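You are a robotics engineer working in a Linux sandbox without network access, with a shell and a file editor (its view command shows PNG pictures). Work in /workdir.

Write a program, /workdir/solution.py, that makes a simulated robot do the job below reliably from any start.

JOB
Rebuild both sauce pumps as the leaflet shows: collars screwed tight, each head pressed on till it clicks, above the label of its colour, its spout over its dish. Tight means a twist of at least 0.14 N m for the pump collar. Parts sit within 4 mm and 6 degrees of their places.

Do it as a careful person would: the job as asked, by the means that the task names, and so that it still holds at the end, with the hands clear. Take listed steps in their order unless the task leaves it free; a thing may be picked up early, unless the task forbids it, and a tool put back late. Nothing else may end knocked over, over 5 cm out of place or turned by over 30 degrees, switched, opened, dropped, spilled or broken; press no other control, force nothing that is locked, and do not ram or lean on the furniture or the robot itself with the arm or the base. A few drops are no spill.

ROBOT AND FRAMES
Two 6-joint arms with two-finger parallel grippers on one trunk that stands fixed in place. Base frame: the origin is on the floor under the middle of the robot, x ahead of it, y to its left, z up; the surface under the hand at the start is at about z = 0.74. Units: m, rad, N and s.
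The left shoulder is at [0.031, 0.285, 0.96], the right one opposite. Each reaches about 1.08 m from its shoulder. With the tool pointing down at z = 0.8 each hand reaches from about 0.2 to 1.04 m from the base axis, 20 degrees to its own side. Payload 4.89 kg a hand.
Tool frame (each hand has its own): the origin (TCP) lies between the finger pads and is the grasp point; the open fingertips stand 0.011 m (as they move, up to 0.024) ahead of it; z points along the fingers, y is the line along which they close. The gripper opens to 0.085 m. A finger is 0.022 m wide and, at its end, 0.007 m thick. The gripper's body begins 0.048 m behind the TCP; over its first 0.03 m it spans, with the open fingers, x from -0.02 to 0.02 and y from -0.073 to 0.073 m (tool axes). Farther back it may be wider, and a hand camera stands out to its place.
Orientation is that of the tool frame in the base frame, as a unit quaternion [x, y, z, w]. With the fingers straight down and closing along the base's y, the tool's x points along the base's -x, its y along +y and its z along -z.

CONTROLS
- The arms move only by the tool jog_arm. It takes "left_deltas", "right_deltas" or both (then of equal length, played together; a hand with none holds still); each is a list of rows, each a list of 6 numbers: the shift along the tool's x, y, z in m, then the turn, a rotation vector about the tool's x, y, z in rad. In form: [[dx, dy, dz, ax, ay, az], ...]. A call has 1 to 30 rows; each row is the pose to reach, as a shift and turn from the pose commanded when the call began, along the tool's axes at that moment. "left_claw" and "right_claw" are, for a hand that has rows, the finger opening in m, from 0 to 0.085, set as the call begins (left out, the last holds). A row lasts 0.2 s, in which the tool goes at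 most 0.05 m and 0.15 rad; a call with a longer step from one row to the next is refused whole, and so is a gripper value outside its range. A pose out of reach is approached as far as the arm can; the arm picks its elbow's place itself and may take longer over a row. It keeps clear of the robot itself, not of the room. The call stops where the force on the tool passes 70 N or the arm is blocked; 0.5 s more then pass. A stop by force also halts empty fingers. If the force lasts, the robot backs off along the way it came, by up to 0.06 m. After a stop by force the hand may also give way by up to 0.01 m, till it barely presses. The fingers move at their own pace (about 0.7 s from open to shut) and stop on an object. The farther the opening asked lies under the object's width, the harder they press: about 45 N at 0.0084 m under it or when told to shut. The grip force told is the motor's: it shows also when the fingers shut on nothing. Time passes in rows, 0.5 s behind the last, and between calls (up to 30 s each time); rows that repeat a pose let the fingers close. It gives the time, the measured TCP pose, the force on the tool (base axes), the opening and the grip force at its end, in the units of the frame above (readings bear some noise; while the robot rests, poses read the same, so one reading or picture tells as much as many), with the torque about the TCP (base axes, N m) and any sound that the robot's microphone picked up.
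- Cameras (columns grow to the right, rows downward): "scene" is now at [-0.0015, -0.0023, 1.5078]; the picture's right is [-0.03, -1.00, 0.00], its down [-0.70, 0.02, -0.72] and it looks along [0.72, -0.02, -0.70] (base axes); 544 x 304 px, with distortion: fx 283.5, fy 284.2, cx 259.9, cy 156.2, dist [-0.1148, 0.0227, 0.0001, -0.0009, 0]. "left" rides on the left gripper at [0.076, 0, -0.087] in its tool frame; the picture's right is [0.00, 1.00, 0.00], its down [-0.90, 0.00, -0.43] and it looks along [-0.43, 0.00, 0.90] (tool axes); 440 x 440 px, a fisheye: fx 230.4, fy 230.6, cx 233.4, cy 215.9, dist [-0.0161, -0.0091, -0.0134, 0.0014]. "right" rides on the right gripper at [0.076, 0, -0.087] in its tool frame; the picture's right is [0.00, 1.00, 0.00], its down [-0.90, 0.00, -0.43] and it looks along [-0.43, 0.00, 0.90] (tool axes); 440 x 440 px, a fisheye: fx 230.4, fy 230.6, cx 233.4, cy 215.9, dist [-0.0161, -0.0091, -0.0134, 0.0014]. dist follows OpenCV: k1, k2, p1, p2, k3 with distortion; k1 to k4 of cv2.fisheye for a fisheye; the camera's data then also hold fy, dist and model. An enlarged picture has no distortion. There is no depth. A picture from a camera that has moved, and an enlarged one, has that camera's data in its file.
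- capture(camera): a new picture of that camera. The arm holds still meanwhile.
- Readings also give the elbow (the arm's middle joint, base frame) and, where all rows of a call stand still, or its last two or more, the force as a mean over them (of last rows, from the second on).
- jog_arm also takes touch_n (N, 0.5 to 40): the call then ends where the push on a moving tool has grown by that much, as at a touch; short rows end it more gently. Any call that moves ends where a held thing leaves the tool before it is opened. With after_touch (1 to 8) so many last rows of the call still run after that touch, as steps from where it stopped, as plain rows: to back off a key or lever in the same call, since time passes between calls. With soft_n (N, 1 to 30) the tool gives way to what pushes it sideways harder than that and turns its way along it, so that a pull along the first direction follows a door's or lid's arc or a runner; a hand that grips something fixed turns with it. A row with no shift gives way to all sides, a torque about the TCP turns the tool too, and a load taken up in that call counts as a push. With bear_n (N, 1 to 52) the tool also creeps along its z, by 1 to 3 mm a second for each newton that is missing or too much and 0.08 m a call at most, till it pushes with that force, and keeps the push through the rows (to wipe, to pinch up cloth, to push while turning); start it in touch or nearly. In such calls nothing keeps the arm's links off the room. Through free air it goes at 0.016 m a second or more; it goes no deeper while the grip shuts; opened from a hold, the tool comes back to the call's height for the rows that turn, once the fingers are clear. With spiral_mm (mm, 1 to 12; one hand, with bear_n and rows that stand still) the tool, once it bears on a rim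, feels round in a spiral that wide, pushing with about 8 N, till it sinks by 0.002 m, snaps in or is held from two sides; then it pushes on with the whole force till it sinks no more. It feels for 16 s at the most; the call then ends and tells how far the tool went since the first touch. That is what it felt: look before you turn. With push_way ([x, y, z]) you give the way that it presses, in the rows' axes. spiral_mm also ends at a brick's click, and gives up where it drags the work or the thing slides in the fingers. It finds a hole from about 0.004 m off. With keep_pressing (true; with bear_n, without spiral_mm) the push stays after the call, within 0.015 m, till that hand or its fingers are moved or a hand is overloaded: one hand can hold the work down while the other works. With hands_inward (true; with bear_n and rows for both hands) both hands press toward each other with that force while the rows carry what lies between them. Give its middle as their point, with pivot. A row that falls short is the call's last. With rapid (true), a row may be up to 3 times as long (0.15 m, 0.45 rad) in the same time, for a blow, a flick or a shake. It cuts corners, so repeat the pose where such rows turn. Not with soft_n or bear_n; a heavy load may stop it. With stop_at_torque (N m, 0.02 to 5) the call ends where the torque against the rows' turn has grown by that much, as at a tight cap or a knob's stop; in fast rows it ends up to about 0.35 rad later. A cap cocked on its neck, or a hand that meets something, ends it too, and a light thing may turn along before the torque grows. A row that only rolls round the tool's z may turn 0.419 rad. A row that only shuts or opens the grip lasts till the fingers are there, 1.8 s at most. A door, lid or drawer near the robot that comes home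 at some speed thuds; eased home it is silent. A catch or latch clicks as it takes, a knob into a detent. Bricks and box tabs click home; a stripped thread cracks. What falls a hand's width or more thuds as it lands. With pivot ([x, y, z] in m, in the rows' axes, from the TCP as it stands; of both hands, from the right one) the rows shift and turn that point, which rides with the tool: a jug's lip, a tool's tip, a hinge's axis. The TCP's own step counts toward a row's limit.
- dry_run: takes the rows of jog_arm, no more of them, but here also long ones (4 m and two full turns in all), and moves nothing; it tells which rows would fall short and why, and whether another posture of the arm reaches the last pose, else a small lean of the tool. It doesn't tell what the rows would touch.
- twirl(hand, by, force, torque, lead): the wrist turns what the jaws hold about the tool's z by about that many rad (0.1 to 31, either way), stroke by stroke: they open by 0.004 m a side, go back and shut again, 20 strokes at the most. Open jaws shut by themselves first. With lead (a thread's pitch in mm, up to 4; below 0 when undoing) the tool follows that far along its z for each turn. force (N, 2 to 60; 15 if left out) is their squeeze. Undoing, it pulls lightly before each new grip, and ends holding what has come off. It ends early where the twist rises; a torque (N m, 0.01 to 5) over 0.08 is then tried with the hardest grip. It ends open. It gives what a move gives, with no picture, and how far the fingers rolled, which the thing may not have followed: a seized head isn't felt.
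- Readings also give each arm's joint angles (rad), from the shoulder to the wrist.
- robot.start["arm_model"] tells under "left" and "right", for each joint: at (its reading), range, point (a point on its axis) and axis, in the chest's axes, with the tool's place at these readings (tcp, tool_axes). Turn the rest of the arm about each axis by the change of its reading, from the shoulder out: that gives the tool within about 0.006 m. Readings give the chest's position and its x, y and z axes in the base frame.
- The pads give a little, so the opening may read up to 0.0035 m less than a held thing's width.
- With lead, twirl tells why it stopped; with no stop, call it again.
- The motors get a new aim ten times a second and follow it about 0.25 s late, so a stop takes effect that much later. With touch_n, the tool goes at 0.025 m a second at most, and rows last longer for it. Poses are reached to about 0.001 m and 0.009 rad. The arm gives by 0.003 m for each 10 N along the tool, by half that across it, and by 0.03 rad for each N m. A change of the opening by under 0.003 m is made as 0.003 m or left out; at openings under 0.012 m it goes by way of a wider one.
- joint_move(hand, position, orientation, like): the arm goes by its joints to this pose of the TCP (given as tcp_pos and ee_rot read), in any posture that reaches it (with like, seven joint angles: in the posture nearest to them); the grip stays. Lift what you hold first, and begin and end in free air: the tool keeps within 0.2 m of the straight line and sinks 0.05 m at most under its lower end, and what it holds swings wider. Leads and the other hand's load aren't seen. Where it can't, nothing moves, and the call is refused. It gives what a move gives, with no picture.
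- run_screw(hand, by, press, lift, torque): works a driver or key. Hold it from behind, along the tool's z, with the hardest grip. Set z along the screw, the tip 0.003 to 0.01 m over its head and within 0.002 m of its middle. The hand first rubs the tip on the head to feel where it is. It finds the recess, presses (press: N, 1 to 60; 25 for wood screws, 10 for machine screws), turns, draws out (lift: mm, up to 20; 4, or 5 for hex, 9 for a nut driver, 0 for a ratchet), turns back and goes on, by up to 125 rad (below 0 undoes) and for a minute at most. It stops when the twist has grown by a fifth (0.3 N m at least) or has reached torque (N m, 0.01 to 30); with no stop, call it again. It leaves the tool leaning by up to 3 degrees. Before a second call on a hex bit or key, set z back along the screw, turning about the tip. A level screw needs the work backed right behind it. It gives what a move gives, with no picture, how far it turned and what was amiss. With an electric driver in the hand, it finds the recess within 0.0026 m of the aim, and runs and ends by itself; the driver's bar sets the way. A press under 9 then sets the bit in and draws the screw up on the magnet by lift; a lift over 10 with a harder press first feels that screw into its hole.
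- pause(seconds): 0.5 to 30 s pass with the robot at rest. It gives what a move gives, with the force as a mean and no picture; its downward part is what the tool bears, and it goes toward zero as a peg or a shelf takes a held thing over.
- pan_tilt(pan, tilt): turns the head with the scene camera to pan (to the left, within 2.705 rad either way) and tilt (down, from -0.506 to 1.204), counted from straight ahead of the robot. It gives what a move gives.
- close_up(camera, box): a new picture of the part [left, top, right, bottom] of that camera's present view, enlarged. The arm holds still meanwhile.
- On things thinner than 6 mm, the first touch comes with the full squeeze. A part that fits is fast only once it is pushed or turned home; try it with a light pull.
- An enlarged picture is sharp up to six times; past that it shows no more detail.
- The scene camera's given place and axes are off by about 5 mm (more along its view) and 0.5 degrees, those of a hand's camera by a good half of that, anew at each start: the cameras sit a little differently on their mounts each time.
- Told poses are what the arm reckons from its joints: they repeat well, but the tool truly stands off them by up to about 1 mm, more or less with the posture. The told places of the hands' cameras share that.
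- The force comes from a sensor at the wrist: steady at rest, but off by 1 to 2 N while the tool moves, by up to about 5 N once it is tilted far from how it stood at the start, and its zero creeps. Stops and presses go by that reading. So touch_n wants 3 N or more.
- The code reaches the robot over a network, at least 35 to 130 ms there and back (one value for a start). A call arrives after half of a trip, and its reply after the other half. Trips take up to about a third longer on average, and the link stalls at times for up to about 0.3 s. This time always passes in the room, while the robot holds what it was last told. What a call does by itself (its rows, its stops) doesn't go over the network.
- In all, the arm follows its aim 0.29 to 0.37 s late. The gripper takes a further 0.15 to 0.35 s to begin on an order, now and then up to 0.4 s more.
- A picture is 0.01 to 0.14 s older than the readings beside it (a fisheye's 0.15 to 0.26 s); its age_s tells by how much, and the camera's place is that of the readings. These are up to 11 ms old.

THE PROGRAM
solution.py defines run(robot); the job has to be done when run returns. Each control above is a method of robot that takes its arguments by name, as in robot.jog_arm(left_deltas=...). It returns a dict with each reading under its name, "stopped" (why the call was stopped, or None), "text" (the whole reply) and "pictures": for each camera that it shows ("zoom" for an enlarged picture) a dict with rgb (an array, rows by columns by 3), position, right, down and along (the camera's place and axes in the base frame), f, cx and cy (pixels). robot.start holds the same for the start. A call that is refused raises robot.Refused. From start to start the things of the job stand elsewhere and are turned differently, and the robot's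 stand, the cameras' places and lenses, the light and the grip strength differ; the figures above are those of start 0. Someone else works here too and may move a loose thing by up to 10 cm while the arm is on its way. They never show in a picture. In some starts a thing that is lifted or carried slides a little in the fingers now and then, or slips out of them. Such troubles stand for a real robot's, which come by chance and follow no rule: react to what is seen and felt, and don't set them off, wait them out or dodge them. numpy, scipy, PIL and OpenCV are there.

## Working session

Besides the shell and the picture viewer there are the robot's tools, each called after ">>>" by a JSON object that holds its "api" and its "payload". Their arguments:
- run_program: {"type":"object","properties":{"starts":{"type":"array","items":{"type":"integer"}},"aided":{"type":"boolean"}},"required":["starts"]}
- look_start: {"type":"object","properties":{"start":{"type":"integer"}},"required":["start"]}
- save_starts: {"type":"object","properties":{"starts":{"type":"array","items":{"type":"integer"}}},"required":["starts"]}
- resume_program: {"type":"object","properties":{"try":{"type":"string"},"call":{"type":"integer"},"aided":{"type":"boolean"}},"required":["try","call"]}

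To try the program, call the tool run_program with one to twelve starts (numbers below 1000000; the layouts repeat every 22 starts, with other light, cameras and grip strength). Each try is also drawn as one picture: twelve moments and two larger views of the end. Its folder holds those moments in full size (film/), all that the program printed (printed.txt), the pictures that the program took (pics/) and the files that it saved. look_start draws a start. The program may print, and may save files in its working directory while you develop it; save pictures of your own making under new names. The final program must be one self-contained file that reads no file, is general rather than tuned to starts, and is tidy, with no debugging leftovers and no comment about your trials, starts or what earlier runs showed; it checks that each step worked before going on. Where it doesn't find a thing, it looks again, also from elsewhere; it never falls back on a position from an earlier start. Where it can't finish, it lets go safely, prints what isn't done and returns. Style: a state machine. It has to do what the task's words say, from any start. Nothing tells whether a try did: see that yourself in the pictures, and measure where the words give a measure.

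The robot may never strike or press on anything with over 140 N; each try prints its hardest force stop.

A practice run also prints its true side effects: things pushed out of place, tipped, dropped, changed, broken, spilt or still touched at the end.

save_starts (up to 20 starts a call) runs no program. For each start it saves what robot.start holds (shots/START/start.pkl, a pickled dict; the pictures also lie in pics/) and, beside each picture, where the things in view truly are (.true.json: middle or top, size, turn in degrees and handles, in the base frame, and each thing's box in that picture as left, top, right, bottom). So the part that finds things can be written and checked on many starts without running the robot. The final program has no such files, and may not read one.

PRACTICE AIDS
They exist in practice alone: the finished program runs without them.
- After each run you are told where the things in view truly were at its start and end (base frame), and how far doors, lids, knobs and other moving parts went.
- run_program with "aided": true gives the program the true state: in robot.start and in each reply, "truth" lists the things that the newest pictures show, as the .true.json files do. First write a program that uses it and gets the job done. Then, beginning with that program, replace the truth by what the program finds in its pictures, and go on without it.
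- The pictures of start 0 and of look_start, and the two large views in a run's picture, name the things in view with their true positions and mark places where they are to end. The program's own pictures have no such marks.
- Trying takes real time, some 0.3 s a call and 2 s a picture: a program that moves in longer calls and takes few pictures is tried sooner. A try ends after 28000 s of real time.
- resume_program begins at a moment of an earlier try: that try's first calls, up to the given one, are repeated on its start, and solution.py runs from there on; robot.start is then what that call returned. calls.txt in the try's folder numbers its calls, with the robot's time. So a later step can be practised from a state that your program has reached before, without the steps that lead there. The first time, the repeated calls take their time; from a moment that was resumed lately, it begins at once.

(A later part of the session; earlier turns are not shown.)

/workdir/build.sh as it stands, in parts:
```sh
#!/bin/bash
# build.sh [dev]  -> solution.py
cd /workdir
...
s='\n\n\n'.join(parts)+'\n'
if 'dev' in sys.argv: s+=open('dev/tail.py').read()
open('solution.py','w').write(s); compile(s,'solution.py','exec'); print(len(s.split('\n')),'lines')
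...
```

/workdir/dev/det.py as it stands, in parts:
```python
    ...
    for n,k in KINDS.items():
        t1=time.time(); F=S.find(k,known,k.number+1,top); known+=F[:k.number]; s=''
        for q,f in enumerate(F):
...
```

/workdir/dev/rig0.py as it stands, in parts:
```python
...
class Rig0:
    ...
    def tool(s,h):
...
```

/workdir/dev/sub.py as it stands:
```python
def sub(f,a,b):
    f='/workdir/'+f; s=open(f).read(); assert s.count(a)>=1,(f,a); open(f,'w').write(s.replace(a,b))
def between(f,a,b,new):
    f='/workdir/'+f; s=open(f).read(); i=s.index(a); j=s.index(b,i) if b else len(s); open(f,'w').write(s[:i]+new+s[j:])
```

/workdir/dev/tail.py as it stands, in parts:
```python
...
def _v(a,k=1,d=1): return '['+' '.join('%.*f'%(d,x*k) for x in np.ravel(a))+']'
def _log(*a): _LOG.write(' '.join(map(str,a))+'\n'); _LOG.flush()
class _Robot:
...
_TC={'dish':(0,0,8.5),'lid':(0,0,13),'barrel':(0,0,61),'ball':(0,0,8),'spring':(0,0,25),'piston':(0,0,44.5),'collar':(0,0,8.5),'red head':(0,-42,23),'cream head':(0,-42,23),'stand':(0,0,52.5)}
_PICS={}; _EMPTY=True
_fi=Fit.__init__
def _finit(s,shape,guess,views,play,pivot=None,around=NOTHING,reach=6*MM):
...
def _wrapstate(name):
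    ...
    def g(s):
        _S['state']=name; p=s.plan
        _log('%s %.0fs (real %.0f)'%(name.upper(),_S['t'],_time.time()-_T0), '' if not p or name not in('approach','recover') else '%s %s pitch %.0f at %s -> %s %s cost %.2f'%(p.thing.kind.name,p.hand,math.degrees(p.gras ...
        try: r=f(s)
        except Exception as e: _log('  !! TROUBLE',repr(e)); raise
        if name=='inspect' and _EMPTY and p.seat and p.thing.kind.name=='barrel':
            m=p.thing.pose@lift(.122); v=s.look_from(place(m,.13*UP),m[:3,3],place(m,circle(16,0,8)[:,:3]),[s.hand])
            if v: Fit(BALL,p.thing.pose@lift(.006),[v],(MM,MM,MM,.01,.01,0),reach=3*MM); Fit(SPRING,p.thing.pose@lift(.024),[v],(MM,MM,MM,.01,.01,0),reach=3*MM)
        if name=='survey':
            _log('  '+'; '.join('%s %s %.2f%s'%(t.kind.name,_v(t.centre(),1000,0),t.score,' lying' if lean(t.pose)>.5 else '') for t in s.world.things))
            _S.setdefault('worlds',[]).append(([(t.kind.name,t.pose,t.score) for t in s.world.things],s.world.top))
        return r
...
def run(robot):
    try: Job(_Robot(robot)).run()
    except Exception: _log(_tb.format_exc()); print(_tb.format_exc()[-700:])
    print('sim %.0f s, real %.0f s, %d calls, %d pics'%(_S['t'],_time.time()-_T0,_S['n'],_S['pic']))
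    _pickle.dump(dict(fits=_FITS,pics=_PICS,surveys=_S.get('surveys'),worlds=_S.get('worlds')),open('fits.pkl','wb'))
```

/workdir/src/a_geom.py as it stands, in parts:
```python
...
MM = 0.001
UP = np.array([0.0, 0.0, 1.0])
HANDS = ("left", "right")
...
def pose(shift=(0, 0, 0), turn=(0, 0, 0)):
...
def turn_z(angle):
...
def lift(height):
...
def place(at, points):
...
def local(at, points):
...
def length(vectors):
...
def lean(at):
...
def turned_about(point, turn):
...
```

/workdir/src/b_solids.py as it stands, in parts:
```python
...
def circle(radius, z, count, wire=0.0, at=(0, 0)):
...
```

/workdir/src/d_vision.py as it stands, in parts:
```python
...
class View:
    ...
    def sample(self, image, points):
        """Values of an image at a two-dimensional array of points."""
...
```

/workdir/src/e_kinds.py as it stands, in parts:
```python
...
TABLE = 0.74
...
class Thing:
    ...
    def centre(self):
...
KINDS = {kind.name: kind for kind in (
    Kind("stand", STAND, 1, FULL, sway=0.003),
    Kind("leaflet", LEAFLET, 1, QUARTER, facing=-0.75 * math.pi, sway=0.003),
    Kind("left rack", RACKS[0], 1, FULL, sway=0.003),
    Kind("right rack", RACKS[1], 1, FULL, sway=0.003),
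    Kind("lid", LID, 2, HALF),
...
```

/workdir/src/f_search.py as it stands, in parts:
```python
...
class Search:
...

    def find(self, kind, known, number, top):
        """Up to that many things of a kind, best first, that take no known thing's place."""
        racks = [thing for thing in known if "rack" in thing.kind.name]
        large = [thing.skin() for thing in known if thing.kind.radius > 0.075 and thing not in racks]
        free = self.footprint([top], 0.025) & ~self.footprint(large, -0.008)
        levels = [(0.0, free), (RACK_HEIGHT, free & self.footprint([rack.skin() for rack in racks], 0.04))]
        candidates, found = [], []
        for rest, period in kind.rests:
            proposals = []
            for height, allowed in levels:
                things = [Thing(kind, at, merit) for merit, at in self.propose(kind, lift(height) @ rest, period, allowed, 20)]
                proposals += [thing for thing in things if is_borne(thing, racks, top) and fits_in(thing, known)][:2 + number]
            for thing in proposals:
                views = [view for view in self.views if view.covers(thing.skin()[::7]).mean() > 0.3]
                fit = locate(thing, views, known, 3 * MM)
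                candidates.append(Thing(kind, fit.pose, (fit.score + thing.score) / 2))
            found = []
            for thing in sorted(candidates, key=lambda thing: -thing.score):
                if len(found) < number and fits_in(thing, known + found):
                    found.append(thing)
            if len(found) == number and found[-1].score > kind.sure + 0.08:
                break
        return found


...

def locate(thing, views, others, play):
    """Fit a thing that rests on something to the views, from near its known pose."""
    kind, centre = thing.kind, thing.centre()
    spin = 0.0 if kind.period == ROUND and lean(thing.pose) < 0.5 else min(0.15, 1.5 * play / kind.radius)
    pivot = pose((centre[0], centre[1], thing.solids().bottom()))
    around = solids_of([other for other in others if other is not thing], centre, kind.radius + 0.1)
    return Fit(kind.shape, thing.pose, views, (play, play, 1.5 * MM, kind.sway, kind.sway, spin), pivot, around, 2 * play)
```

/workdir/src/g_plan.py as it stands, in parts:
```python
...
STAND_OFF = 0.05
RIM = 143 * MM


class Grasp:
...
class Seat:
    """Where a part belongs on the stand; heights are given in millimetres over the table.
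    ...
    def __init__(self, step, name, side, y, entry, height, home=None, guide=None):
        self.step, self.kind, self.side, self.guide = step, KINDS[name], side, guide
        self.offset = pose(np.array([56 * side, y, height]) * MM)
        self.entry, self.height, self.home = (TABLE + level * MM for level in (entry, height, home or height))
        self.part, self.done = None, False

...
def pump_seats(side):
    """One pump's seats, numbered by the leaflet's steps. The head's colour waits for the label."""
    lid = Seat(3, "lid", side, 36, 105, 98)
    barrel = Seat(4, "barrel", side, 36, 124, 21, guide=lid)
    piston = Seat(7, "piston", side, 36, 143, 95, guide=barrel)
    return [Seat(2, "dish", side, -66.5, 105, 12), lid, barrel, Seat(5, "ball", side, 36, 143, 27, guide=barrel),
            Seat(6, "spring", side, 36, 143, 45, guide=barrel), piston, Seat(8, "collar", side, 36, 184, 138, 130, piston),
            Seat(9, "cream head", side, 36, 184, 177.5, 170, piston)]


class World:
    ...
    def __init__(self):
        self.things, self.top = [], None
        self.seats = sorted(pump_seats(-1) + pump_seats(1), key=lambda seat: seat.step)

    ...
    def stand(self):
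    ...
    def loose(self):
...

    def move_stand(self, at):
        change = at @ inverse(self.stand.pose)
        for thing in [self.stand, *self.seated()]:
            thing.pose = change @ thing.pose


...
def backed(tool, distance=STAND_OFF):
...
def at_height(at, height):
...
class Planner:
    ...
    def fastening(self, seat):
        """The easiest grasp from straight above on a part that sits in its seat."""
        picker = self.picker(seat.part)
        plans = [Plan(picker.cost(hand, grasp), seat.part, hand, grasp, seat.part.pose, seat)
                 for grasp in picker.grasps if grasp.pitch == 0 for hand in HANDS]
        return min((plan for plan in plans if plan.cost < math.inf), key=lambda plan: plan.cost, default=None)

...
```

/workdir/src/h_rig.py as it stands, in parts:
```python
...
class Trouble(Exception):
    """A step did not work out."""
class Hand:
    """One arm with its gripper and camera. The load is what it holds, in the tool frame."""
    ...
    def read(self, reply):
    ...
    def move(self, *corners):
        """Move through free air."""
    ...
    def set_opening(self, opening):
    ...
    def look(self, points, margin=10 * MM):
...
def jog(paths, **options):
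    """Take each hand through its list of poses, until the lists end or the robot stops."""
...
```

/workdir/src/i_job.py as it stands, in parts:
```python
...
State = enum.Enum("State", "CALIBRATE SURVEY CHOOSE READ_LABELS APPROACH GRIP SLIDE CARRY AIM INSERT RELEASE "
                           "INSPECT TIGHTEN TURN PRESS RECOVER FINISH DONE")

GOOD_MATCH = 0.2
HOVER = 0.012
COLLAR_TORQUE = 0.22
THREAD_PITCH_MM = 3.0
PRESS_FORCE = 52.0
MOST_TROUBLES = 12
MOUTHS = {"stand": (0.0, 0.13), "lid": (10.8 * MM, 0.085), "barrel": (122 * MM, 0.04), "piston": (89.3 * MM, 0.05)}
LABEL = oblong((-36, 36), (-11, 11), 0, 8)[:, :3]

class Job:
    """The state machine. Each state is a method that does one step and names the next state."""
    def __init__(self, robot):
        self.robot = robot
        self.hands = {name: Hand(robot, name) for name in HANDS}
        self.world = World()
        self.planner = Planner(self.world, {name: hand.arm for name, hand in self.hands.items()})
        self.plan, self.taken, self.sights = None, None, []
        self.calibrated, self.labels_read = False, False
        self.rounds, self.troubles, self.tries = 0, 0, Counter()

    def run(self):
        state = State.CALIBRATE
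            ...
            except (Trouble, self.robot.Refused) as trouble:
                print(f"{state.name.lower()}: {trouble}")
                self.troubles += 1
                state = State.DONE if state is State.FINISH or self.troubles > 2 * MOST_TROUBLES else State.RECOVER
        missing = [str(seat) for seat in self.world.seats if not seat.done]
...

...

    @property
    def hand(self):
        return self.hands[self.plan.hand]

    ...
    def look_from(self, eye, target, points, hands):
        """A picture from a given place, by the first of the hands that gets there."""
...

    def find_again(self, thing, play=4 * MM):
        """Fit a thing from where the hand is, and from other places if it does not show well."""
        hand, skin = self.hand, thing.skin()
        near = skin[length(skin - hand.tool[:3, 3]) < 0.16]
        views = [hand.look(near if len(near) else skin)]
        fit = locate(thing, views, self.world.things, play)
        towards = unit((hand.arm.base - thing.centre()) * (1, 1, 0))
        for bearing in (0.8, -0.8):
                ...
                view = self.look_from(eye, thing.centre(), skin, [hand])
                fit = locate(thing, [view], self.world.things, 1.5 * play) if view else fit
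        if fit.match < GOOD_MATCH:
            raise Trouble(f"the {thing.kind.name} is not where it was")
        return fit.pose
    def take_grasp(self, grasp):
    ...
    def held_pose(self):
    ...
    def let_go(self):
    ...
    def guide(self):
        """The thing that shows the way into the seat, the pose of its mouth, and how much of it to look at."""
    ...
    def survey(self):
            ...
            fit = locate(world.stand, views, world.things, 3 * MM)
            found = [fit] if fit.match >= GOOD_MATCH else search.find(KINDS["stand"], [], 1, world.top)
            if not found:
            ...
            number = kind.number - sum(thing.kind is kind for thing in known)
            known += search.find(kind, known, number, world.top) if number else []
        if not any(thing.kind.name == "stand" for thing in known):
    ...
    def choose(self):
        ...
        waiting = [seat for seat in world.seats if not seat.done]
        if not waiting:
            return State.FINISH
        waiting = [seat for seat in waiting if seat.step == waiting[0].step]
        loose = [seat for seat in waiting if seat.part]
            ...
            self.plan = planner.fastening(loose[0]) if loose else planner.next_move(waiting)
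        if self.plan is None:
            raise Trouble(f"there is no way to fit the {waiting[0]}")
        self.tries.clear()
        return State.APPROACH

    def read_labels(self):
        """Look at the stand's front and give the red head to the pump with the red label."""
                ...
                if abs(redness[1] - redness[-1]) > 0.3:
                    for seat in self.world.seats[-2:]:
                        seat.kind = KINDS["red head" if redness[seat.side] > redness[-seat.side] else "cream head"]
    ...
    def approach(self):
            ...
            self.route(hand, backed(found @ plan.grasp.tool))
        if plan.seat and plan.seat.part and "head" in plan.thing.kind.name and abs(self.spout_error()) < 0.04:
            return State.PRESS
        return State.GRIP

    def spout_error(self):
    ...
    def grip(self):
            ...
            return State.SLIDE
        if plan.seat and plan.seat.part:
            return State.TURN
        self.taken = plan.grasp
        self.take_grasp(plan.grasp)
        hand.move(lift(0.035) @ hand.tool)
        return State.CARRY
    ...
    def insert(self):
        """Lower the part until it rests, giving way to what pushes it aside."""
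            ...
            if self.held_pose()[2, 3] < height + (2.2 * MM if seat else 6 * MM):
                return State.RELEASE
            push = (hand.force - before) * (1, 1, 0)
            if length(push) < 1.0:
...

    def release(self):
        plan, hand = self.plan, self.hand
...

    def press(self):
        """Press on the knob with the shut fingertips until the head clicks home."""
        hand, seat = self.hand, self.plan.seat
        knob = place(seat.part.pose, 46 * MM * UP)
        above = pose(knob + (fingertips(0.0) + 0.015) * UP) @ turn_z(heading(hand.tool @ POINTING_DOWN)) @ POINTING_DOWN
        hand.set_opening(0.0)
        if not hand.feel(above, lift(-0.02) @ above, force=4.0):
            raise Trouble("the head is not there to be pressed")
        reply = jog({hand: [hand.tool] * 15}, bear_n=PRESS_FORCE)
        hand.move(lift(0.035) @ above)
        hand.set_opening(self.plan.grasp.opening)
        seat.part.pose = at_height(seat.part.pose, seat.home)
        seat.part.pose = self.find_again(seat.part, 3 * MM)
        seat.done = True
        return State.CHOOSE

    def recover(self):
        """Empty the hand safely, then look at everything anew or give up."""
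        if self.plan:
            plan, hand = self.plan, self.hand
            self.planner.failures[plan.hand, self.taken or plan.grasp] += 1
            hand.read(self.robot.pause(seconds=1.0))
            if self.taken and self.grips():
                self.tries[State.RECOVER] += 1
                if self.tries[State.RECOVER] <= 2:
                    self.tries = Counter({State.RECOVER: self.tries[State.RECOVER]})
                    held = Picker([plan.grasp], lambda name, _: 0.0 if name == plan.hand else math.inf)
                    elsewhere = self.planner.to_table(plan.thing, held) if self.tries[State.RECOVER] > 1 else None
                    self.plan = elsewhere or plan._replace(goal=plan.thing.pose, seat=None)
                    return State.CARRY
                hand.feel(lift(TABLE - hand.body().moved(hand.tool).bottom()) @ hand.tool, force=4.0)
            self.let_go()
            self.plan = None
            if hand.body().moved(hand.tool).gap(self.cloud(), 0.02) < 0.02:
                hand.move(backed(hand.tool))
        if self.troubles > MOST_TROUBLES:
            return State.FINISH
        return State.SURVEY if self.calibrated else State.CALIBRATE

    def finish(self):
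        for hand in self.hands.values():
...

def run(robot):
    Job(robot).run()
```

```bash
cd /workdir && cp -r src bak/src2 && python3 - <<'E'
import sys; sys.path.insert(0,'dev')
from sub import *
f='src/i_job.py'
sub(f,'GOOD_MATCH = 0.2\n','GOOD_MATCH = 0.26\n')
sub(f,'PRESS_FORCE = 52.0\n','PRESS_FORCES = (25.0, 40.0, 52.0, 60.0)\nARM_GIVE = 0.3 * MM\n')
sub(f,'''        if plan.seat and plan.seat.part and "head" in plan.thing.kind.name and abs(self.spout_error()) < 0.04:
            return State.PRESS
        return State.GRIP
''','''        return State.GRIP
''')
sub(f,'''        if plan.seat and plan.seat.part:
            return State.TURN
        self.taken = plan.grasp
        self.take_grasp(plan.grasp)
''','''        if plan.seat and plan.seat.part:
            return State.TURN
        self.taken = plan.grasp
        self.take_grasp(plan.grasp)
''')
sub(f,'''                return State.RELEASE
            push =''','''                return State.PRESS if seat and seat.step == HEAD_STEP else State.RELEASE
            push =''')
between(f,'    def release(self):','    def recover(self):','''    def press(self):
        """Push the head down its rod, harder by stages, until it clicks."""
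        hand, seat = self.hand, self.plan.seat
        rest, down = hand.force[2], -hand.tool[2, :3] * (0.67, 0.67, 1.0)

        def push(force):
            goal = hand.tool @ pose(down * ARM_GIVE * (force + rest - hand.force[2]))
            return jog({hand: hand.path([goal], 2 * MM)})["text"]

        for force in PRESS_FORCES:
            if "snap" in push(force) or self.held_pose()[2, 3] < seat.home + MM:
                push(PRESS_FORCES[0])
                break
        push(1.0)
        return State.RELEASE

    def turn(self):
        """Turn a head that is on its rod until the spout is over the dish."""
        self.hand.move(turned_about(self.plan.thing.pose[:3, 3], turn_z(self.spout_error())) @ self.hand.tool)
        return State.PRESS

    def tighten(self):
        """Screw the collar down until it takes the twist; back it off if it binds too early."""
        hand, seat = self.hand, self.plan.seat
        if seat.fastened:
            hand.read(self.robot.twirl(hand=hand.name, by=-3.0, force=30.0, lead=-THREAD_PITCH_MM))
        seat.fastened = False
        for _ in range(3):
            if not seat.fastened:
                reply = self.robot.twirl(hand=hand.name, by=18.0, force=15.0, torque=COLLAR_TORQUE, lead=THREAD_PITCH_MM)
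                hand.read(reply)
                seat.fastened = "torque asked" in (reply["stopped"] or "")
        seat.part.pose = at_height(seat.part.pose, seat.home)
        hand.move(backed(hand.tool))
        return State.INSPECT

    def release(self):
        plan, hand = self.plan, self.hand
        held = self.held_pose()
        plan.thing.pose = at_height(held, plan.goal[2, 3]) if plan.thing.kind.name in IN_BORE else held
        if plan.seat:
            plan.seat.part = plan.thing
        self.let_go()
        hand.move(backed(hand.tool))
        return State.INSPECT

    def inspect(self):
        """See that the part has stayed where it was put, and whether it is home."""
        part, seat = self.plan.thing, self.plan.seat
        if seat is None:
            part.pose = self.find_again(part)
            return State.CHOOSE
        seat.part = None
        if part.kind.name in IN_BORE:
            if self.shows_in_bore(seat):
                seat.part, seat.done = part, True
                return State.CHOOSE
            raise Trouble(f"the {seat} is not in the barrel")
        part.pose = self.find_again(part, seat.height - seat.home)
        offset = local(self.world.stand.pose @ seat.offset, part.pose[:3, 3])
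        if length(offset[:2]) > 4 * MM or offset[2] > 3.5 * MM or lean(part.pose) > 0.09:
            return self.setback(f"the {seat} sits askew")
        seat.part, seat.done = part, part.pose[2, 3] < seat.home + 3.5 * MM
        if seat.step == COLLAR_STEP:
            seat.done &= seat.fastened
        if seat.step == HEAD_STEP:
            seat.done &= abs(self.spout_error()) < 0.065
        return State.CHOOSE if seat.done or self.plan.thing is not self.fastening else self.setback(f"the {seat} is not home")

    def setback(self, reason):
        """Note a step that has to be done again, with another grasp."""
        self.complain(reason)
        self.planner.failures[self.plan.hand, self.plan.grasp] += 1
        return State.CHOOSE

    def shows_in_bore(self, seat):
        """Look down the barrel. Its floor is black; the ball lights up the middle and the spring then hides the rest."""
        mouth = seat.guide.part.pose @ lift(MOUTHS["barrel"][0])
        hands = sorted(self.hands.values(), key=lambda hand: hand is not self.hand)
        view = self.look_from(mouth[:3, 3] + 0.13 * UP, mouth[:3, 3], mouth[None, :3, 3], hands)
        if view is None:
            raise Trouble("there is no view down the barrel")
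        floor = pose((*mouth[:2, 3], TABLE + 45 * MM))
        middle, ring = (np.median(view.sample(view.image, place(floor, circle(radius, 0, 32)[None, :, :3]))) for radius in (4, 11))
        return (middle - ring > 0.35) == (seat.kind.name == "ball")

''')
sub(f,'''    def find_again(self, thing, play=4 * MM):
        """Fit a thing from where the hand is, and from other places if it does not show well."""
        hand, skin = self.hand, thing.skin()
        near = skin[length(skin - hand.tool[:3, 3]) < 0.16]
        views = [hand.look(near if len(near) else skin)]
        fit = locate(thing, views, self.world.things, play)
''','''    def find_again(self, thing, rise=0.0):
        """Fit a thing from where the hand is, and from other places if it does not show well."""
        hand, skin, play, rise = self.hand, thing.skin(), 4 * MM, max(rise / 2, 1.5 * MM)
        near = skin[length(skin - hand.tool[:3, 3]) < 0.16]
        views = [hand.look(near if len(near) else skin)]
        fit = locate(thing, views, self.world.things, play, rise)
''')
sub(f,'''fit = locate(thing, [view], self.world.things, 1.5 * play) if view else fit
        if fit.match < GOOD_MATCH:
''','''fit = locate(thing, [view], self.world.things, 1.5 * play, 2 * rise) if view else fit
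        if fit.match < GOOD_MATCH:
            self.world.doubted.append(copy.copy(thing))
''')
sub(f,'''                print(f"{state.name.lower()}: {trouble}")
                self.troubles += 1
''','''                self.complain(trouble)
''')
sub(f,'''    @property
    def hand(self):''','''    def complain(self, trouble):
        print(f"Setback: {trouble}.")
        self.troubles += 1

    @property
    def hand(self):''')
sub(f,'''        if not waiting:
            return State.FINISH
''','''        if not waiting or self.troubles > MOST_TROUBLES:
            return State.FINISH
''')
sub(f,'''        if self.plan is None:
            raise Trouble(f"there is no way to fit the {waiting[0]}")
        self.tries.clear()
''','''        if self.plan is None:
            world.doubted += [copy.copy(part) for part in world.loose() if part.kind is waiting[0].kind]
            raise Trouble(f"there is no way to fit the {waiting[0]}")
        self.fastening = self.plan.thing if loose else None
        self.tries.clear()
''')
sub(f,"self.plan, self.taken, self.sights = None, None, []","self.plan, self.taken, self.fastening, self.sights = None, None, None, []")
sub(f,'for seat in self.world.seats[-2:]:','for seat in (seat for seat in self.world.seats if seat.step == HEAD_STEP):')
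sub(f,'MOST_TROUBLES = 12\n','MOST_TROUBLES = 12\nIN_BORE = ("ball", "spring")\n')
sub(f,'known += search.find(kind, known, number, world.top) if number else []','known += search.find(kind, known, number, world.top, world.trust) if number else []')
sub(f,'search.find(KINDS["stand"], [], 1, world.top)','search.find(KINDS["stand"], [], 1, world.top, world.trust)')
sub(f,'by=18.0','by=18.0')
g='src/g_plan.py'
sub(g,'self.part, self.done = None, False','self.part, self.fastened, self.done = None, False, False')
sub(g,'RIM = 143 * MM\n','RIM = 143 * MM\nCOLLAR_STEP, HEAD_STEP = 8, 9\n')
sub(g,'''piston, Seat(8, "collar", side, 36, 184, 138, 130, piston),
            Seat(9, "cream head",''','''piston,
            Seat(COLLAR_STEP, "collar", side, 36, 184, 138, 130, piston), Seat(HEAD_STEP, "cream head",''')
sub(g,'self.things, self.top = [], None','self.things, self.doubted, self.top = [], [], None')
sub(g,'''    def move_stand(self, at):''','''    def trust(self, thing):
        """A credit for turning up where it was seen before, a debit for where it was sought in vain."""
        seen, doubted = (sum(other.kind is thing.kind and length(other.centre() - thing.centre()) < 0.008 for other in others)
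                         for others in (self.things, self.doubted))
        return -0.08 * doubted if doubted else 0.04 * seen

    def move_stand(self, at):''')
sub(g,'''"""The easiest grasp from straight above on a part that sits in its seat."""''','''"""The easiest grasp on a part that sits in its seat; a collar is taken from straight above."""''')
sub(g,'if grasp.pitch == 0 for hand in HANDS]','if abs(grasp.pitch) <= 0.55 * (seat.step == HEAD_STEP) for hand in HANDS]')
s='src/f_search.py'
sub(s,'def find(self, kind, known, number, top):','def find(self, kind, known, number, top, trust):')
sub(s,'''                candidates.append(Thing(kind, fit.pose, (fit.score + thing.score) / 2))
''','''                candidates.append(Thing(kind, fit.pose, (fit.score + thing.score) / 2 + trust(thing)))
''')
sub(s,'def locate(thing, views, others, play):','def locate(thing, views, others, play, rise=1.5 * MM):')
sub(s,'(play, play, 1.5 * MM, kind.sway','(play, play, rise, kind.sway')
sub('dev/det.py','k.number+1,top)','k.number+1,top,lambda t:0)')
t='dev/tail.py'
between(t,"        if name=='inspect' and _EMPTY","        if name=='survey':","""        if name=='tighten' and _OPT.get('strip'):
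            h=s.hand; h.move(h.tool@lift(.05))
            for tq in (.3,.4,.55,.75,1.0): h.read(s.robot.twirl(hand=h.name,by=3.0,force=15.0,torque=tq,lead=3.0))
            h.move(backed(h.tool))
""")
sub(t,"_PICS={}; _EMPTY=True","_PICS={}\n_OPT=eval('''@OPT@''')")
sub(t,"def run(robot):","""import random as _random
_mv=Hand.move
def _move(s,*corners):
    job=_S['job']
    if job.taken and _S['state']=='carry' and job.plan.seat and _random.random()<_OPT.get('drop',0) and _S.get('drops',0)<_OPT.get('most',6):
        path=s.path(corners); k=_random.randrange(len(path)); _S['drops']=_S.get('drops',0)+1
        if k>2: jog({s:path[:k-2]})
        jog({s:path[max(0,k-2):k+2]},**{s.name+'_claw':job.plan.grasp.opening})
        _log('  DROP',job.plan.thing.kind.name,_v(job.held_pose()[:3,3]-(0,0,TABLE),1000,0),'stand-rel',_v(local(job.world.stand.pose,job.held_pose()[:3,3]),1000,0))
        s.set_opening(0.0)
        raise Trouble('practice drop of '+job.plan.thing.kind.name)
    return _mv(s,*corners)
Hand.move=_move
def run(robot):""")
sub(t,"    try: Job(_Robot(robot)).run()","    try: _S['job']=Job(_Robot(robot)); _S['job'].run()")
sub('build.sh',"if 'dev' in sys.argv: s+=open('dev/tail.py').read()","if 'dev' in sys.argv: s+=open('dev/tail.py').read().replace('@OPT@','dict(%s)'%','.join(sys.argv[2:]))")
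E
./build.sh dev; sed -n '/def approach/,/def slide/p' src/i_job.py | head -5
```

```text
1896 lines
    def approach(self):
        """Stop short of the thing and measure its place from there."""
        plan, hand = self.plan, self.hand
        if hand.width > plan.grasp.opening + 3 * MM:
            hand.set_opening(plan.grasp.opening)
```

>>> {"api": "run_program", "payload": {"starts": [0,2,5,6,7,10,12,13], "aided": true}}

```text
start 0: the program ran to its end; ended at 780 s after 356 calls; force stops 0; side effects: none; picture: runs/015_start0/film.png
truly, at the start (base frame, m): twin pump stand middle [0.827, -0.039, 0.792], turned 85.0 degrees; pump lid middle [0.972, 0.196, 0.753], turned 162.0 degrees; pump barrel middle [0.826, 0.341, 0.809], turned 117.0 degrees; valve ball middle [0.957, 0.394, 0.748], turned -33.0 degrees; pump spring middle [0.617, 0.144, 0.765], turned -178.0 degrees; pump piston middle [0.886, 0.43, 0.784], turned 105.0 degrees; drip dish middle [0.695, 0.213, 0.748], turned -59.0 degrees; pump lid middle [0.942, -0.292, 0.753], turned 76.0 degrees; pump barrel middle [0.725, -0.225, 0.801], turned 87.0 degrees; valve ball middle [0.653, -0.18, 0.748], turned 65.0 degrees; pump spring middle [0.783, -0.544, 0.765], turned -2.0 degrees; pump piston middle [0.967, -0.455, 0.785], turned -1.0 degrees; drip dish middle [0.645, -0.418, 0.748], turned 5.0 degrees; pump collar middle [0.667, -0.047, 0.748], turned -62.0 degrees; cream pump head middle [0.715, 0.412, 0.763], turned -94.0 degrees; pump collar middle [0.807, -0.252, 0.748], turned 35.0 degrees
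truly, at the end (base frame, m): twin pump stand middle [0.786, -0.031, 0.792], turned 85.0 degrees; pump lid middle [0.754, 0.028, 0.851], turned 84.0 degrees; pump barrel middle [0.754, 0.028, 0.822], turned 83.0 degrees; pump spring middle [0.743, -0.084, 0.81], turned -158.0 degrees; pump piston middle [0.744, -0.085, 0.879], turned 84.0 degrees; drip dish middle [0.856, 0.019, 0.76], turned -109.0 degrees; pump lid middle [0.744, -0.084, 0.851], turned 84.0 degrees; pump barrel middle [0.744, -0.084, 0.822], turned 83.0 degrees; valve ball middle [0.755, 0.028, 0.775], turned 123.0 degrees; pump spring middle [0.754, 0.027, 0.81], turned 26.0 degrees; pump piston middle [0.755, 0.028, 0.879], turned 21.0 degrees; drip dish middle [0.846, -0.092, 0.76], turned 29.0 degrees; pump collar middle [0.754, 0.028, 0.879], turned 95.0 degrees; cream pump head middle [0.786, -0.088, 0.933], turned 85.0 degrees; pump collar middle [0.744, -0.084, 0.879], turned -91.0 degrees; red pump head middle [0.797, 0.025, 0.933], turned 86.0 degrees
Setback: the collar is not in the fingers.
Both pumps are rebuilt.
sim 780 s, real 929 s, 356 calls, 114 pics

start 2: the program ran to its end; ended at 875 s after 537 calls; force stops 0; side effects: none; picture: runs/015_start2/film.png
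truly, at the start (base frame, m): twin pump stand middle [0.878, 0.039, 0.792], turned 85.0 degrees; pump lid middle [0.849, 0.256, 0.753], turned -89.0 degrees; pump barrel middle [1.018, 0.355, 0.801], turned -37.0 degrees; valve ball middle [0.679, 0.186, 0.748], turned -158.0 degrees; pump spring middle [0.674, 0.312, 0.751], turned 149.0 degrees; pump piston middle [1.01, 0.198, 0.784], turned 115.0 degrees; drip dish middle [0.697, 0.132, 0.748], turned -4.0 degrees; pump lid middle [0.936, -0.188, 0.753], turned 31.0 degrees; pump barrel middle [0.898, -0.423, 0.801], turned -17.0 degrees; valve ball middle [0.74, -0.157, 0.748], turned 72.0 degrees; pump spring middle [0.631, -0.177, 0.765], turned 73.0 degrees; pump piston middle [0.972, -0.328, 0.785], turned 91.0 degrees; drip dish middle [0.811, -0.151, 0.748], turned 178.0 degrees; pump collar middle [0.672, 0.259, 0.748], turned -151.0 degrees; cream pump head middle [0.738, 0.511, 0.763], turned 120.0 degrees; pump collar middle [0.651, -0.041, 0.748], turned -131.0 degrees
truly, at the end (base frame, m): twin pump stand middle [0.804, 0.024, 0.792], turned 85.0 degrees; pump lid middle [0.764, -0.03, 0.851], turned -95.0 degrees; pump barrel middle [0.772, 0.082, 0.822], turned -5.0 degrees; valve ball middle [0.765, -0.029, 0.775], turned 167.0 degrees; pump spring middle [0.772, 0.083, 0.81], turned -86.0 degrees; pump piston middle [1.013, 0.197, 0.785], turned 119.0 degrees; drip dish middle [0.874, 0.074, 0.76], turned -53.0 degrees; pump lid middle [0.772, 0.082, 0.851], turned 85.0 degrees; pump barrel middle [0.765, -0.03, 0.822], turned -95.0 degrees; valve ball middle [0.773, 0.082, 0.775], turned 23.0 degrees; pump spring middle [0.764, -0.03, 0.81], turned 108.0 degrees; pump piston middle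 [0.766, -0.029, 0.879], turned 117.0 degrees; drip dish middle [0.866, -0.036, 0.76], turned 99.0 degrees; pump collar middle [0.672, 0.259, 0.748], turned -151.0 degrees; cream pump head middle [0.738, 0.511, 0.763], turned 120.0 degrees; pump collar middle [0.651, -0.041, 0.748], turned -131.0 degrees
Setback: the lid is not where it was.
Setback: the place for the piston of the right pump is not to be seen.
Setback: the place for the piston of the right pump is not to be seen.
Setback: the place for the piston of the right pump is not to be seen.
Setback: the place for the piston of the right pump is not to be seen.
Setback: the place for the piston of the right pump is not to be seen.
Setback: the place for the piston of the right pump is not to be seen.
Setback: the place for the piston of the right pump is not to be seen.
Setback: the place for the piston of the right pump is not to be seen.
Setback: the place for the piston of the right pump is not to be seen.
Setback: the place for the piston of the right pump is not to be seen.
Setback: the place for the piston of the right pump is not to be seen.
Setback: the place for the piston of the right pump is not to be seen.
Not done: piston of the right pump, collar of the left pump, collar of the right pump, cream head of the left pump, red head of the right pump
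sim 875 s, real 805 s, 537 calls, 184 pics

start 5: the program ran to its end; ended at 1428 s after 831 calls; force stops 0; side effects: twin head garlic on the floor; picture: runs/015_start5/film.png
truly, at the start (base frame, m): twin pump stand middle [0.828, 0.036, 0.792], turned -97.0 degrees; pump lid middle [0.86, 0.28, 0.753], turned -89.0 degrees; pump barrel middle [0.948, 0.421, 0.801], turned 97.0 degrees; pump spring middle [0.689, 0.295, 0.765], turned 103.0 degrees; pump piston middle [0.82, 0.533, 0.749], turned -3.0 degrees; drip dish middle [0.637, 0.124, 0.748], turned 142.0 degrees; pump lid middle [1.02, -0.244, 0.753], turned -74.0 degrees; pump barrel middle [0.77, -0.13, 0.801], turned 10.0 degrees; pump spring middle [0.842, -0.247, 0.773], turned -58.0 degrees; pump piston middle [0.624, -0.229, 0.785], turned -27.0 degrees; drip dish middle [0.761, -0.219, 0.748], turned 34.0 degrees; pump collar middle [0.743, 0.233, 0.748], turned -162.0 degrees; cream pump head middle [0.631, 0.392, 0.763], turned -21.0 degrees; pump collar middle [0.647, -0.008, 0.748], turned 41.0 degrees; red pump head middle [0.719, -0.251, 0.771], turned -100.0 degrees
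truly, at the end (base frame, m): twin pump stand middle [0.81, 0.037, 0.792], turned -96.0 degrees; pump lid middle [0.852, 0.089, 0.851], turned 83.0 degrees; pump barrel middle [0.852, 0.089, 0.822], turned 81.0 degrees; pump spring middle [0.853, 0.088, 0.81], turned 103.0 degrees; pump piston middle [0.841, -0.022, 0.879], turned 139.0 degrees; drip dish middle [0.75, 0.1, 0.76], turned 136.0 degrees; pump lid middle [0.84, -0.022, 0.851], turned -97.0 degrees; pump barrel middle [0.84, -0.022, 0.822], turned -7.0 degrees; pump spring middle [0.841, -0.022, 0.81], turned -43.0 degrees; pump piston middle [0.853, 0.089, 0.879], turned 3.0 degrees; drip dish middle [0.738, -0.011, 0.76], turned -78.0 degrees; pump collar middle [0.852, 0.089, 0.879], turned 25.0 degrees; cream pump head middle [0.297, 0.299, 0.013], turned 158.0 degrees; pump collar middle [0.84, -0.022, 0.879], turned -99.0 degrees; red pump head middle [0.8, -0.019, 0.934], turned -96.0 degrees
Setback: the left arm was stopped: stopped in row 23 (left hand): the held thing left the tool; the commanded pose is now the measured one.
Setback: the left arm was stopped: stopped in row 3 (left hand): the held thing left the tool; the commanded pose is now the measured one.
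Setback: there is no way to fit the cream head of the left pump.
Setback: there is no way to fit the cream head of the left pump.
Setback: there is no way to fit the cream head of the left pump.
Setback: the cream head is not where it was.
Setback: the cream head is not where it was.
Setback: there is no way to fit the cream head of the left pump.
Setback: the cream head is not where it was.
Setback: the cream head is not where it was.
Setback: there is no way to fit the cream head of the left pump.
Setback: the cream head is not where it was.
Setback: the cream head is not where it was.
Not done: cream head of the left pump
sim 1428 s, real 1521 s, 831 calls, 347 pics

start 6: the program ran to its end; ended at 733 s after 328 calls; force stops 0; side effects: none; picture: runs/015_start6/film.png
truly, at the start (base frame, m): twin pump stand middle [0.843, 0.04, 0.792], turned -95.0 degrees; pump lid middle [0.85, 0.27, 0.753], turned -96.0 degrees; pump barrel middle [0.627, 0.08, 0.801], turned -60.0 degrees; valve ball middle [0.633, 0.179, 0.748], turned -90.0 degrees; pump spring middle [1.077, 0.211, 0.765], turned -66.0 degrees; pump piston middle [0.76, 0.519, 0.784], turned 174.0 degrees; drip dish middle [0.573, 0.256, 0.748], turned 60.0 degrees; pump lid middle [0.962, -0.182, 0.753], turned -6.0 degrees; pump barrel middle [0.626, -0.262, 0.801], turned -27.0 degrees; valve ball middle [0.648, -0.119, 0.748], turned 63.0 degrees; pump spring middle [1.039, -0.344, 0.765], turned 40.0 degrees; pump piston middle [0.934, -0.417, 0.785], turned 172.0 degrees; drip dish middle [0.638, -0.008, 0.748], turned -115.0 degrees; pump collar middle [0.67, 0.285, 0.748], turned -41.0 degrees; cream pump head middle [0.621, 0.399, 0.753], turned -85.0 degrees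; pump collar middle [0.86, -0.125, 0.748], turned -162.0 degrees
truly, at the end (base frame, m): twin pump stand middle [0.805, 0.033, 0.792], turned -95.0 degrees; pump lid middle [0.846, 0.086, 0.851], turned 84.0 degrees; pump barrel middle [0.847, 0.086, 0.822], turned -6.0 degrees; valve ball middle [0.837, -0.025, 0.775], turned -82.0 degrees; pump spring middle [0.847, 0.087, 0.81], turned -63.0 degrees; pump piston middle [0.847, 0.087, 0.879], turned 150.0 degrees; drip dish middle [0.735, -0.018, 0.76], turned -170.0 degrees; pump lid middle [0.837, -0.026, 0.851], turned 84.0 degrees; pump barrel middle [0.837, -0.025, 0.822], turned -96.0 degrees; valve ball middle [0.847, 0.087, 0.775], turned 68.0 degrees; pump spring middle [0.837, -0.025, 0.81], turned 54.0 degrees; pump piston middle [0.837, -0.025, 0.879], turned -149.0 degrees; drip dish middle [0.744, 0.095, 0.76], turned 16.0 degrees; pump collar middle [0.847, 0.086, 0.879], turned -169.0 degrees; cream pump head middle [0.805, 0.091, 0.934], turned -95.0 degrees; pump collar middle [0.837, -0.025, 0.879], turned -35.0 degrees
Both pumps are rebuilt.
sim 732 s, real 877 s, 328 calls, 100 pics

start 7: the program ran to its end; ended at 839 s after 372 calls; force stops 0; side effects: none; picture: runs/015_start7/film.png
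truly, at the start (base frame, m): twin pump stand middle [0.816, -0.016, 0.792], turned -88.0 degrees; pump lid middle [0.94, 0.2, 0.753], turned 1.0 degrees; pump barrel middle [0.632, 0.181, 0.801], turned -83.0 degrees; valve ball middle [0.769, 0.159, 0.748], turned 179.0 degrees; pump spring middle [0.944, 0.333, 0.751], turned -116.0 degrees; pump piston middle [0.992, 0.37, 0.784], turned -123.0 degrees; drip dish middle [0.643, 0.063, 0.748], turned 43.0 degrees; pump lid middle [0.903, -0.219, 0.753], turned -104.0 degrees; pump barrel middle [0.654, -0.339, 0.801], turned -119.0 degrees; pump spring middle [0.606, -0.028, 0.765], turned -54.0 degrees; pump piston middle [0.658, -0.477, 0.785], turned 150.0 degrees; drip dish middle [0.662, -0.183, 0.748], turned -53.0 degrees; pump collar middle [0.757, 0.445, 0.748], turned -155.0 degrees; cream pump head middle [0.754, 0.428, 0.765], turned -54.0 degrees; pump collar middle [0.922, -0.4, 0.748], turned -97.0 degrees; red pump head middle [0.982, -0.322, 0.763], turned 91.0 degrees
truly, at the end (base frame, m): twin pump stand middle [0.811, -0.016, 0.792], turned -88.0 degrees; pump lid middle [0.846, 0.04, 0.851], turned -90.0 degrees; pump barrel middle [0.846, 0.04, 0.822], turned -177.0 degrees; pump spring middle [0.848, -0.07, 0.81], turned -3.0 degrees; pump piston middle [0.846, 0.04, 0.879], turned -135.0 degrees; drip dish middle [0.743, 0.037, 0.76], turned -166.0 degrees; pump lid middle [0.849, -0.071, 0.851], turned -90.0 degrees; pump barrel middle [0.848, -0.071, 0.822], turned -90.0 degrees; pump spring middle [0.846, 0.04, 0.81], turned -84.0 degrees; pump piston middle [0.849, -0.071, 0.879], turned -178.0 degrees; drip dish middle [0.747, -0.075, 0.76], turned 128.0 degrees; pump collar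 middle [0.846, 0.04, 0.879], turned -91.0 degrees; cream pump head middle [0.804, 0.039, 0.933], turned -89.0 degrees; pump collar middle [0.848, -0.071, 0.879], turned 82.0 degrees; red pump head middle [0.807, -0.072, 0.933], turned -88.0 degrees
Setback: the barrel does not go down.
Both pumps are rebuilt.
sim 839 s, real 1007 s, 372 calls, 111 pics

start 10: the program ran to its end; ended at 3511 s after 2346 calls; force stops 0; side effects: none; picture: runs/015_start10/film.png
truly, at the start (base frame, m): twin pump stand middle [0.898, -0.009, 0.792], turned 95.0 degrees; pump lid middle [0.884, 0.189, 0.753], turned -84.0 degrees; pump barrel middle [0.844, 0.499, 0.801], turned 51.0 degrees; valve ball middle [0.623, 0.29, 0.748], turned 156.0 degrees; pump spring middle [0.985, 0.334, 0.765], turned -74.0 degrees; pump piston middle [0.804, 0.248, 0.749], turned -39.0 degrees; drip dish middle [0.706, 0.179, 0.748], turned -73.0 degrees; pump lid middle [0.945, -0.212, 0.753], turned -94.0 degrees; pump barrel middle [0.673, -0.465, 0.801], turned -158.0 degrees; valve ball middle [0.775, -0.19, 0.748], turned -157.0 degrees; pump spring middle [0.784, -0.468, 0.765], turned -18.0 degrees; pump piston middle [0.936, -0.336, 0.785], turned 55.0 degrees; drip dish middle [0.674, -0.131, 0.748], turned 26.0 degrees; pump collar middle [0.667, -0.027, 0.748], turned 52.0 degrees; cream pump head middle [0.686, 0.405, 0.771], turned -167.0 degrees; pump collar middle [0.641, -0.256, 0.748], turned -176.0 degrees
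truly, at the end (base frame, m): twin pump stand middle [0.807, -0.011, 0.792], turned 95.0 degrees; pump lid middle [0.776, -0.07, 0.851], turned -86.0 degrees; pump barrel middle [0.766, 0.042, 0.822], turned 2.0 degrees; valve ball middle [0.766, 0.041, 0.775], turned 96.0 degrees; pump spring middle [0.767, 0.041, 0.81], turned -109.0 degrees; pump piston middle [0.766, 0.042, 0.879], turned 154.0 degrees; drip dish middle [0.868, 0.05, 0.76], turned -54.0 degrees; pump lid middle [0.766, 0.042, 0.851], turned -86.0 degrees; pump barrel middle [0.776, -0.069, 0.822], turned -176.0 degrees; valve ball middle [0.776, -0.069, 0.775], turned 171.0 degrees; pump spring middle [0.776, -0.069, 0.81], turned -32.0 degrees; pump piston middle [0.776, -0.069, 0.879], turned 31.0 degrees; drip dish middle [0.878, -0.061, 0.76], turned -103.0 degrees; pump collar middle [0.766, 0.042, 0.879], turned -141.0 degrees; cream pump head middle [0.818, -0.066, 0.933], turned 94.0 degrees; pump collar middle [0.776, -0.069, 0.879], turned -8.0 degrees
Setback: the stand is not where it was.
Setback: the right arm was stopped: stopped in row 4 (right hand): the held thing left the tool; the commanded pose is now the measured one.
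Setback: the left arm was stopped: stopped in row 3 (left hand): the held thing left the tool; the commanded pose is now the measured one.
Setback: the right arm was stopped: stopped in row 3 (right hand): the held thing left the tool; the commanded pose is now the measured one.
Setback: the left arm was stopped: stopped in row 3 (left hand): the held thing left the tool; the commanded pose is now the measured one.
Setback: the right arm was stopped: stopped in row 3 (right hand): the held thing left the tool; the commanded pose is now the measured one.
Setback: the left arm was stopped: stopped in row 3 (left hand): the held thing left the tool; the commanded pose is now the measured one.
Setback: the right arm was stopped: stopped in row 3 (right hand): the held thing left the tool; the commanded pose is now the measured one.
Setback: the right arm was stopped: stopped in row 3 (right hand): the held thing left the tool; the commanded pose is now the measured one.
Setback: the left arm was stopped: stopped in row 3 (left hand): the held thing left the tool; the commanded pose is now the measured one.
Both pumps are rebuilt.
sim 3510 s, real 3186 s, 2346 calls, 730 pics

start 12: the program ran to its end; ended at 806 s after 356 calls; force stops 0; side effects: none; picture: runs/015_start12/film.png
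truly, at the start (base frame, m): twin pump stand middle [0.884, -0.075, 0.792], turned 4.0 degrees; pump lid middle [0.977, 0.13, 0.753], turned 13.0 degrees; pump barrel middle [0.69, 0.196, 0.801], turned -165.0 degrees; valve ball middle [0.747, 0.332, 0.748], turned -37.0 degrees; pump spring middle [0.875, 0.103, 0.765], turned 156.0 degrees; pump piston middle [0.932, 0.414, 0.784], turned -40.0 degrees; drip dish middle [0.703, -0.143, 0.748], turned -20.0 degrees; pump lid middle [0.917, -0.299, 0.753], turned -24.0 degrees; pump barrel middle [0.818, -0.44, 0.809], turned -74.0 degrees; pump spring middle [1.118, -0.394, 0.765], turned 22.0 degrees; pump piston middle [0.799, -0.605, 0.785], turned -13.0 degrees; drip dish middle [0.791, 0.112, 0.748], turned 131.0 degrees; pump collar middle [0.705, 0.093, 0.748], turned 9.0 degrees; cream pump head middle [0.743, 0.274, 0.765], turned 90.0 degrees; pump collar middle [0.728, -0.566, 0.748], turned 1.0 degrees; red pump head middle [0.74, -0.3, 0.763], turned -136.0 degrees
truly, at the end (base frame, m): twin pump stand middle [0.799, -0.105, 0.792], turned 3.0 degrees; pump lid middle [0.853, -0.065, 0.851], turned 2.0 degrees; pump barrel middle [0.742, -0.072, 0.822], turned 94.0 degrees; pump spring middle [0.741, -0.071, 0.81], turned 110.0 degrees; pump piston middle [0.743, -0.072, 0.879], turned -56.0 degrees; drip dish middle [0.859, -0.168, 0.76], turned -16.0 degrees; pump lid middle [0.741, -0.072, 0.851], turned 2.0 degrees; pump barrel middle [0.853, -0.065, 0.822], turned 3.0 degrees; pump piston middle [0.853, -0.065, 0.879], turned 37.0 degrees; drip dish middle [0.748, -0.174, 0.76], turned 15.0 degrees; pump collar middle [0.853, -0.065, 0.879], turned -120.0 degrees; cream pump head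 middle [0.745, -0.114, 0.933], turned 3.0 degrees; pump collar middle [0.742, -0.072, 0.879], turned 154.0 degrees; red pump head middle [0.855, -0.107, 0.932], turned 3.0 degrees
Both pumps are rebuilt.
sim 806 s, real 884 s, 356 calls, 106 pics

start 13: the program ran to its end; ended at 824 s after 388 calls; force stops 0; side effects: none; picture: runs/015_start13/film.png
truly, at the start (base frame, m): twin pump stand middle [0.907, 0.087, 0.792], turned 95.0 degrees; pump lid middle [0.968, 0.368, 0.753], turned -165.0 degrees; pump barrel middle [0.743, 0.566, 0.801], turned 148.0 degrees; valve ball middle [0.629, 0.191, 0.748], turned -18.0 degrees; pump spring middle [0.759, 0.466, 0.773], turned 108.0 degrees; pump piston middle [0.662, 0.295, 0.784], turned 144.0 degrees; drip dish middle [0.803, -0.11, 0.748], turned 172.0 degrees; pump lid middle [0.75, -0.464, 0.753], turned -111.0 degrees; pump barrel middle [0.743, 0.006, 0.801], turned -149.0 degrees; valve ball middle [0.675, -0.216, 0.748], turned -2.0 degrees; pump spring middle [0.747, -0.216, 0.751], turned -8.0 degrees; pump piston middle [0.887, -0.128, 0.784], turned 151.0 degrees; drip dish middle [0.683, -0.157, 0.748], turned 93.0 degrees; pump collar middle [0.729, 0.203, 0.748], turned -173.0 degrees; cream pump head middle [0.881, 0.254, 0.763], turned -87.0 degrees; pump collar middle [0.671, 0.063, 0.748], turned 47.0 degrees
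truly, at the end (base frame, m): twin pump stand middle [0.809, 0.109, 0.792], turned 96.0 degrees; pump lid middle [0.767, 0.161, 0.851], turned 95.0 degrees; pump barrel middle [0.778, 0.049, 0.822], turned 94.0 degrees; pump spring middle [0.768, 0.161, 0.81], turned 74.0 degrees; pump piston middle [0.779, 0.049, 0.879], turned 118.0 degrees; drip dish middle [0.88, 0.061, 0.76], turned -152.0 degrees; pump lid middle [0.778, 0.05, 0.851], turned -85.0 degrees; pump barrel middle [0.768, 0.161, 0.822], turned 95.0 degrees; valve ball middle [0.779, 0.049, 0.775], turned 3.0 degrees; pump spring middle [0.777, 0.049, 0.81], turned -29.0 degrees; pump piston middle [0.768, 0.161, 0.879], turned 171.0 degrees; drip dish middle [0.87, 0.171, 0.76], turned 100.0 degrees; pump collar middle [0.778, 0.049, 0.879], turned -49.0 degrees; cream pump head middle [0.821, 0.053, 0.933], turned 96.0 degrees; pump collar middle [0.768, 0.161, 0.879], turned -98.0 degrees; red pump head middle [0.809, 0.166, 0.933], turned 98.0 degrees
Setback: the dish is not in the fingers.
Both pumps are rebuilt.
sim 824 s, real 973 s, 388 calls, 126 pics
```

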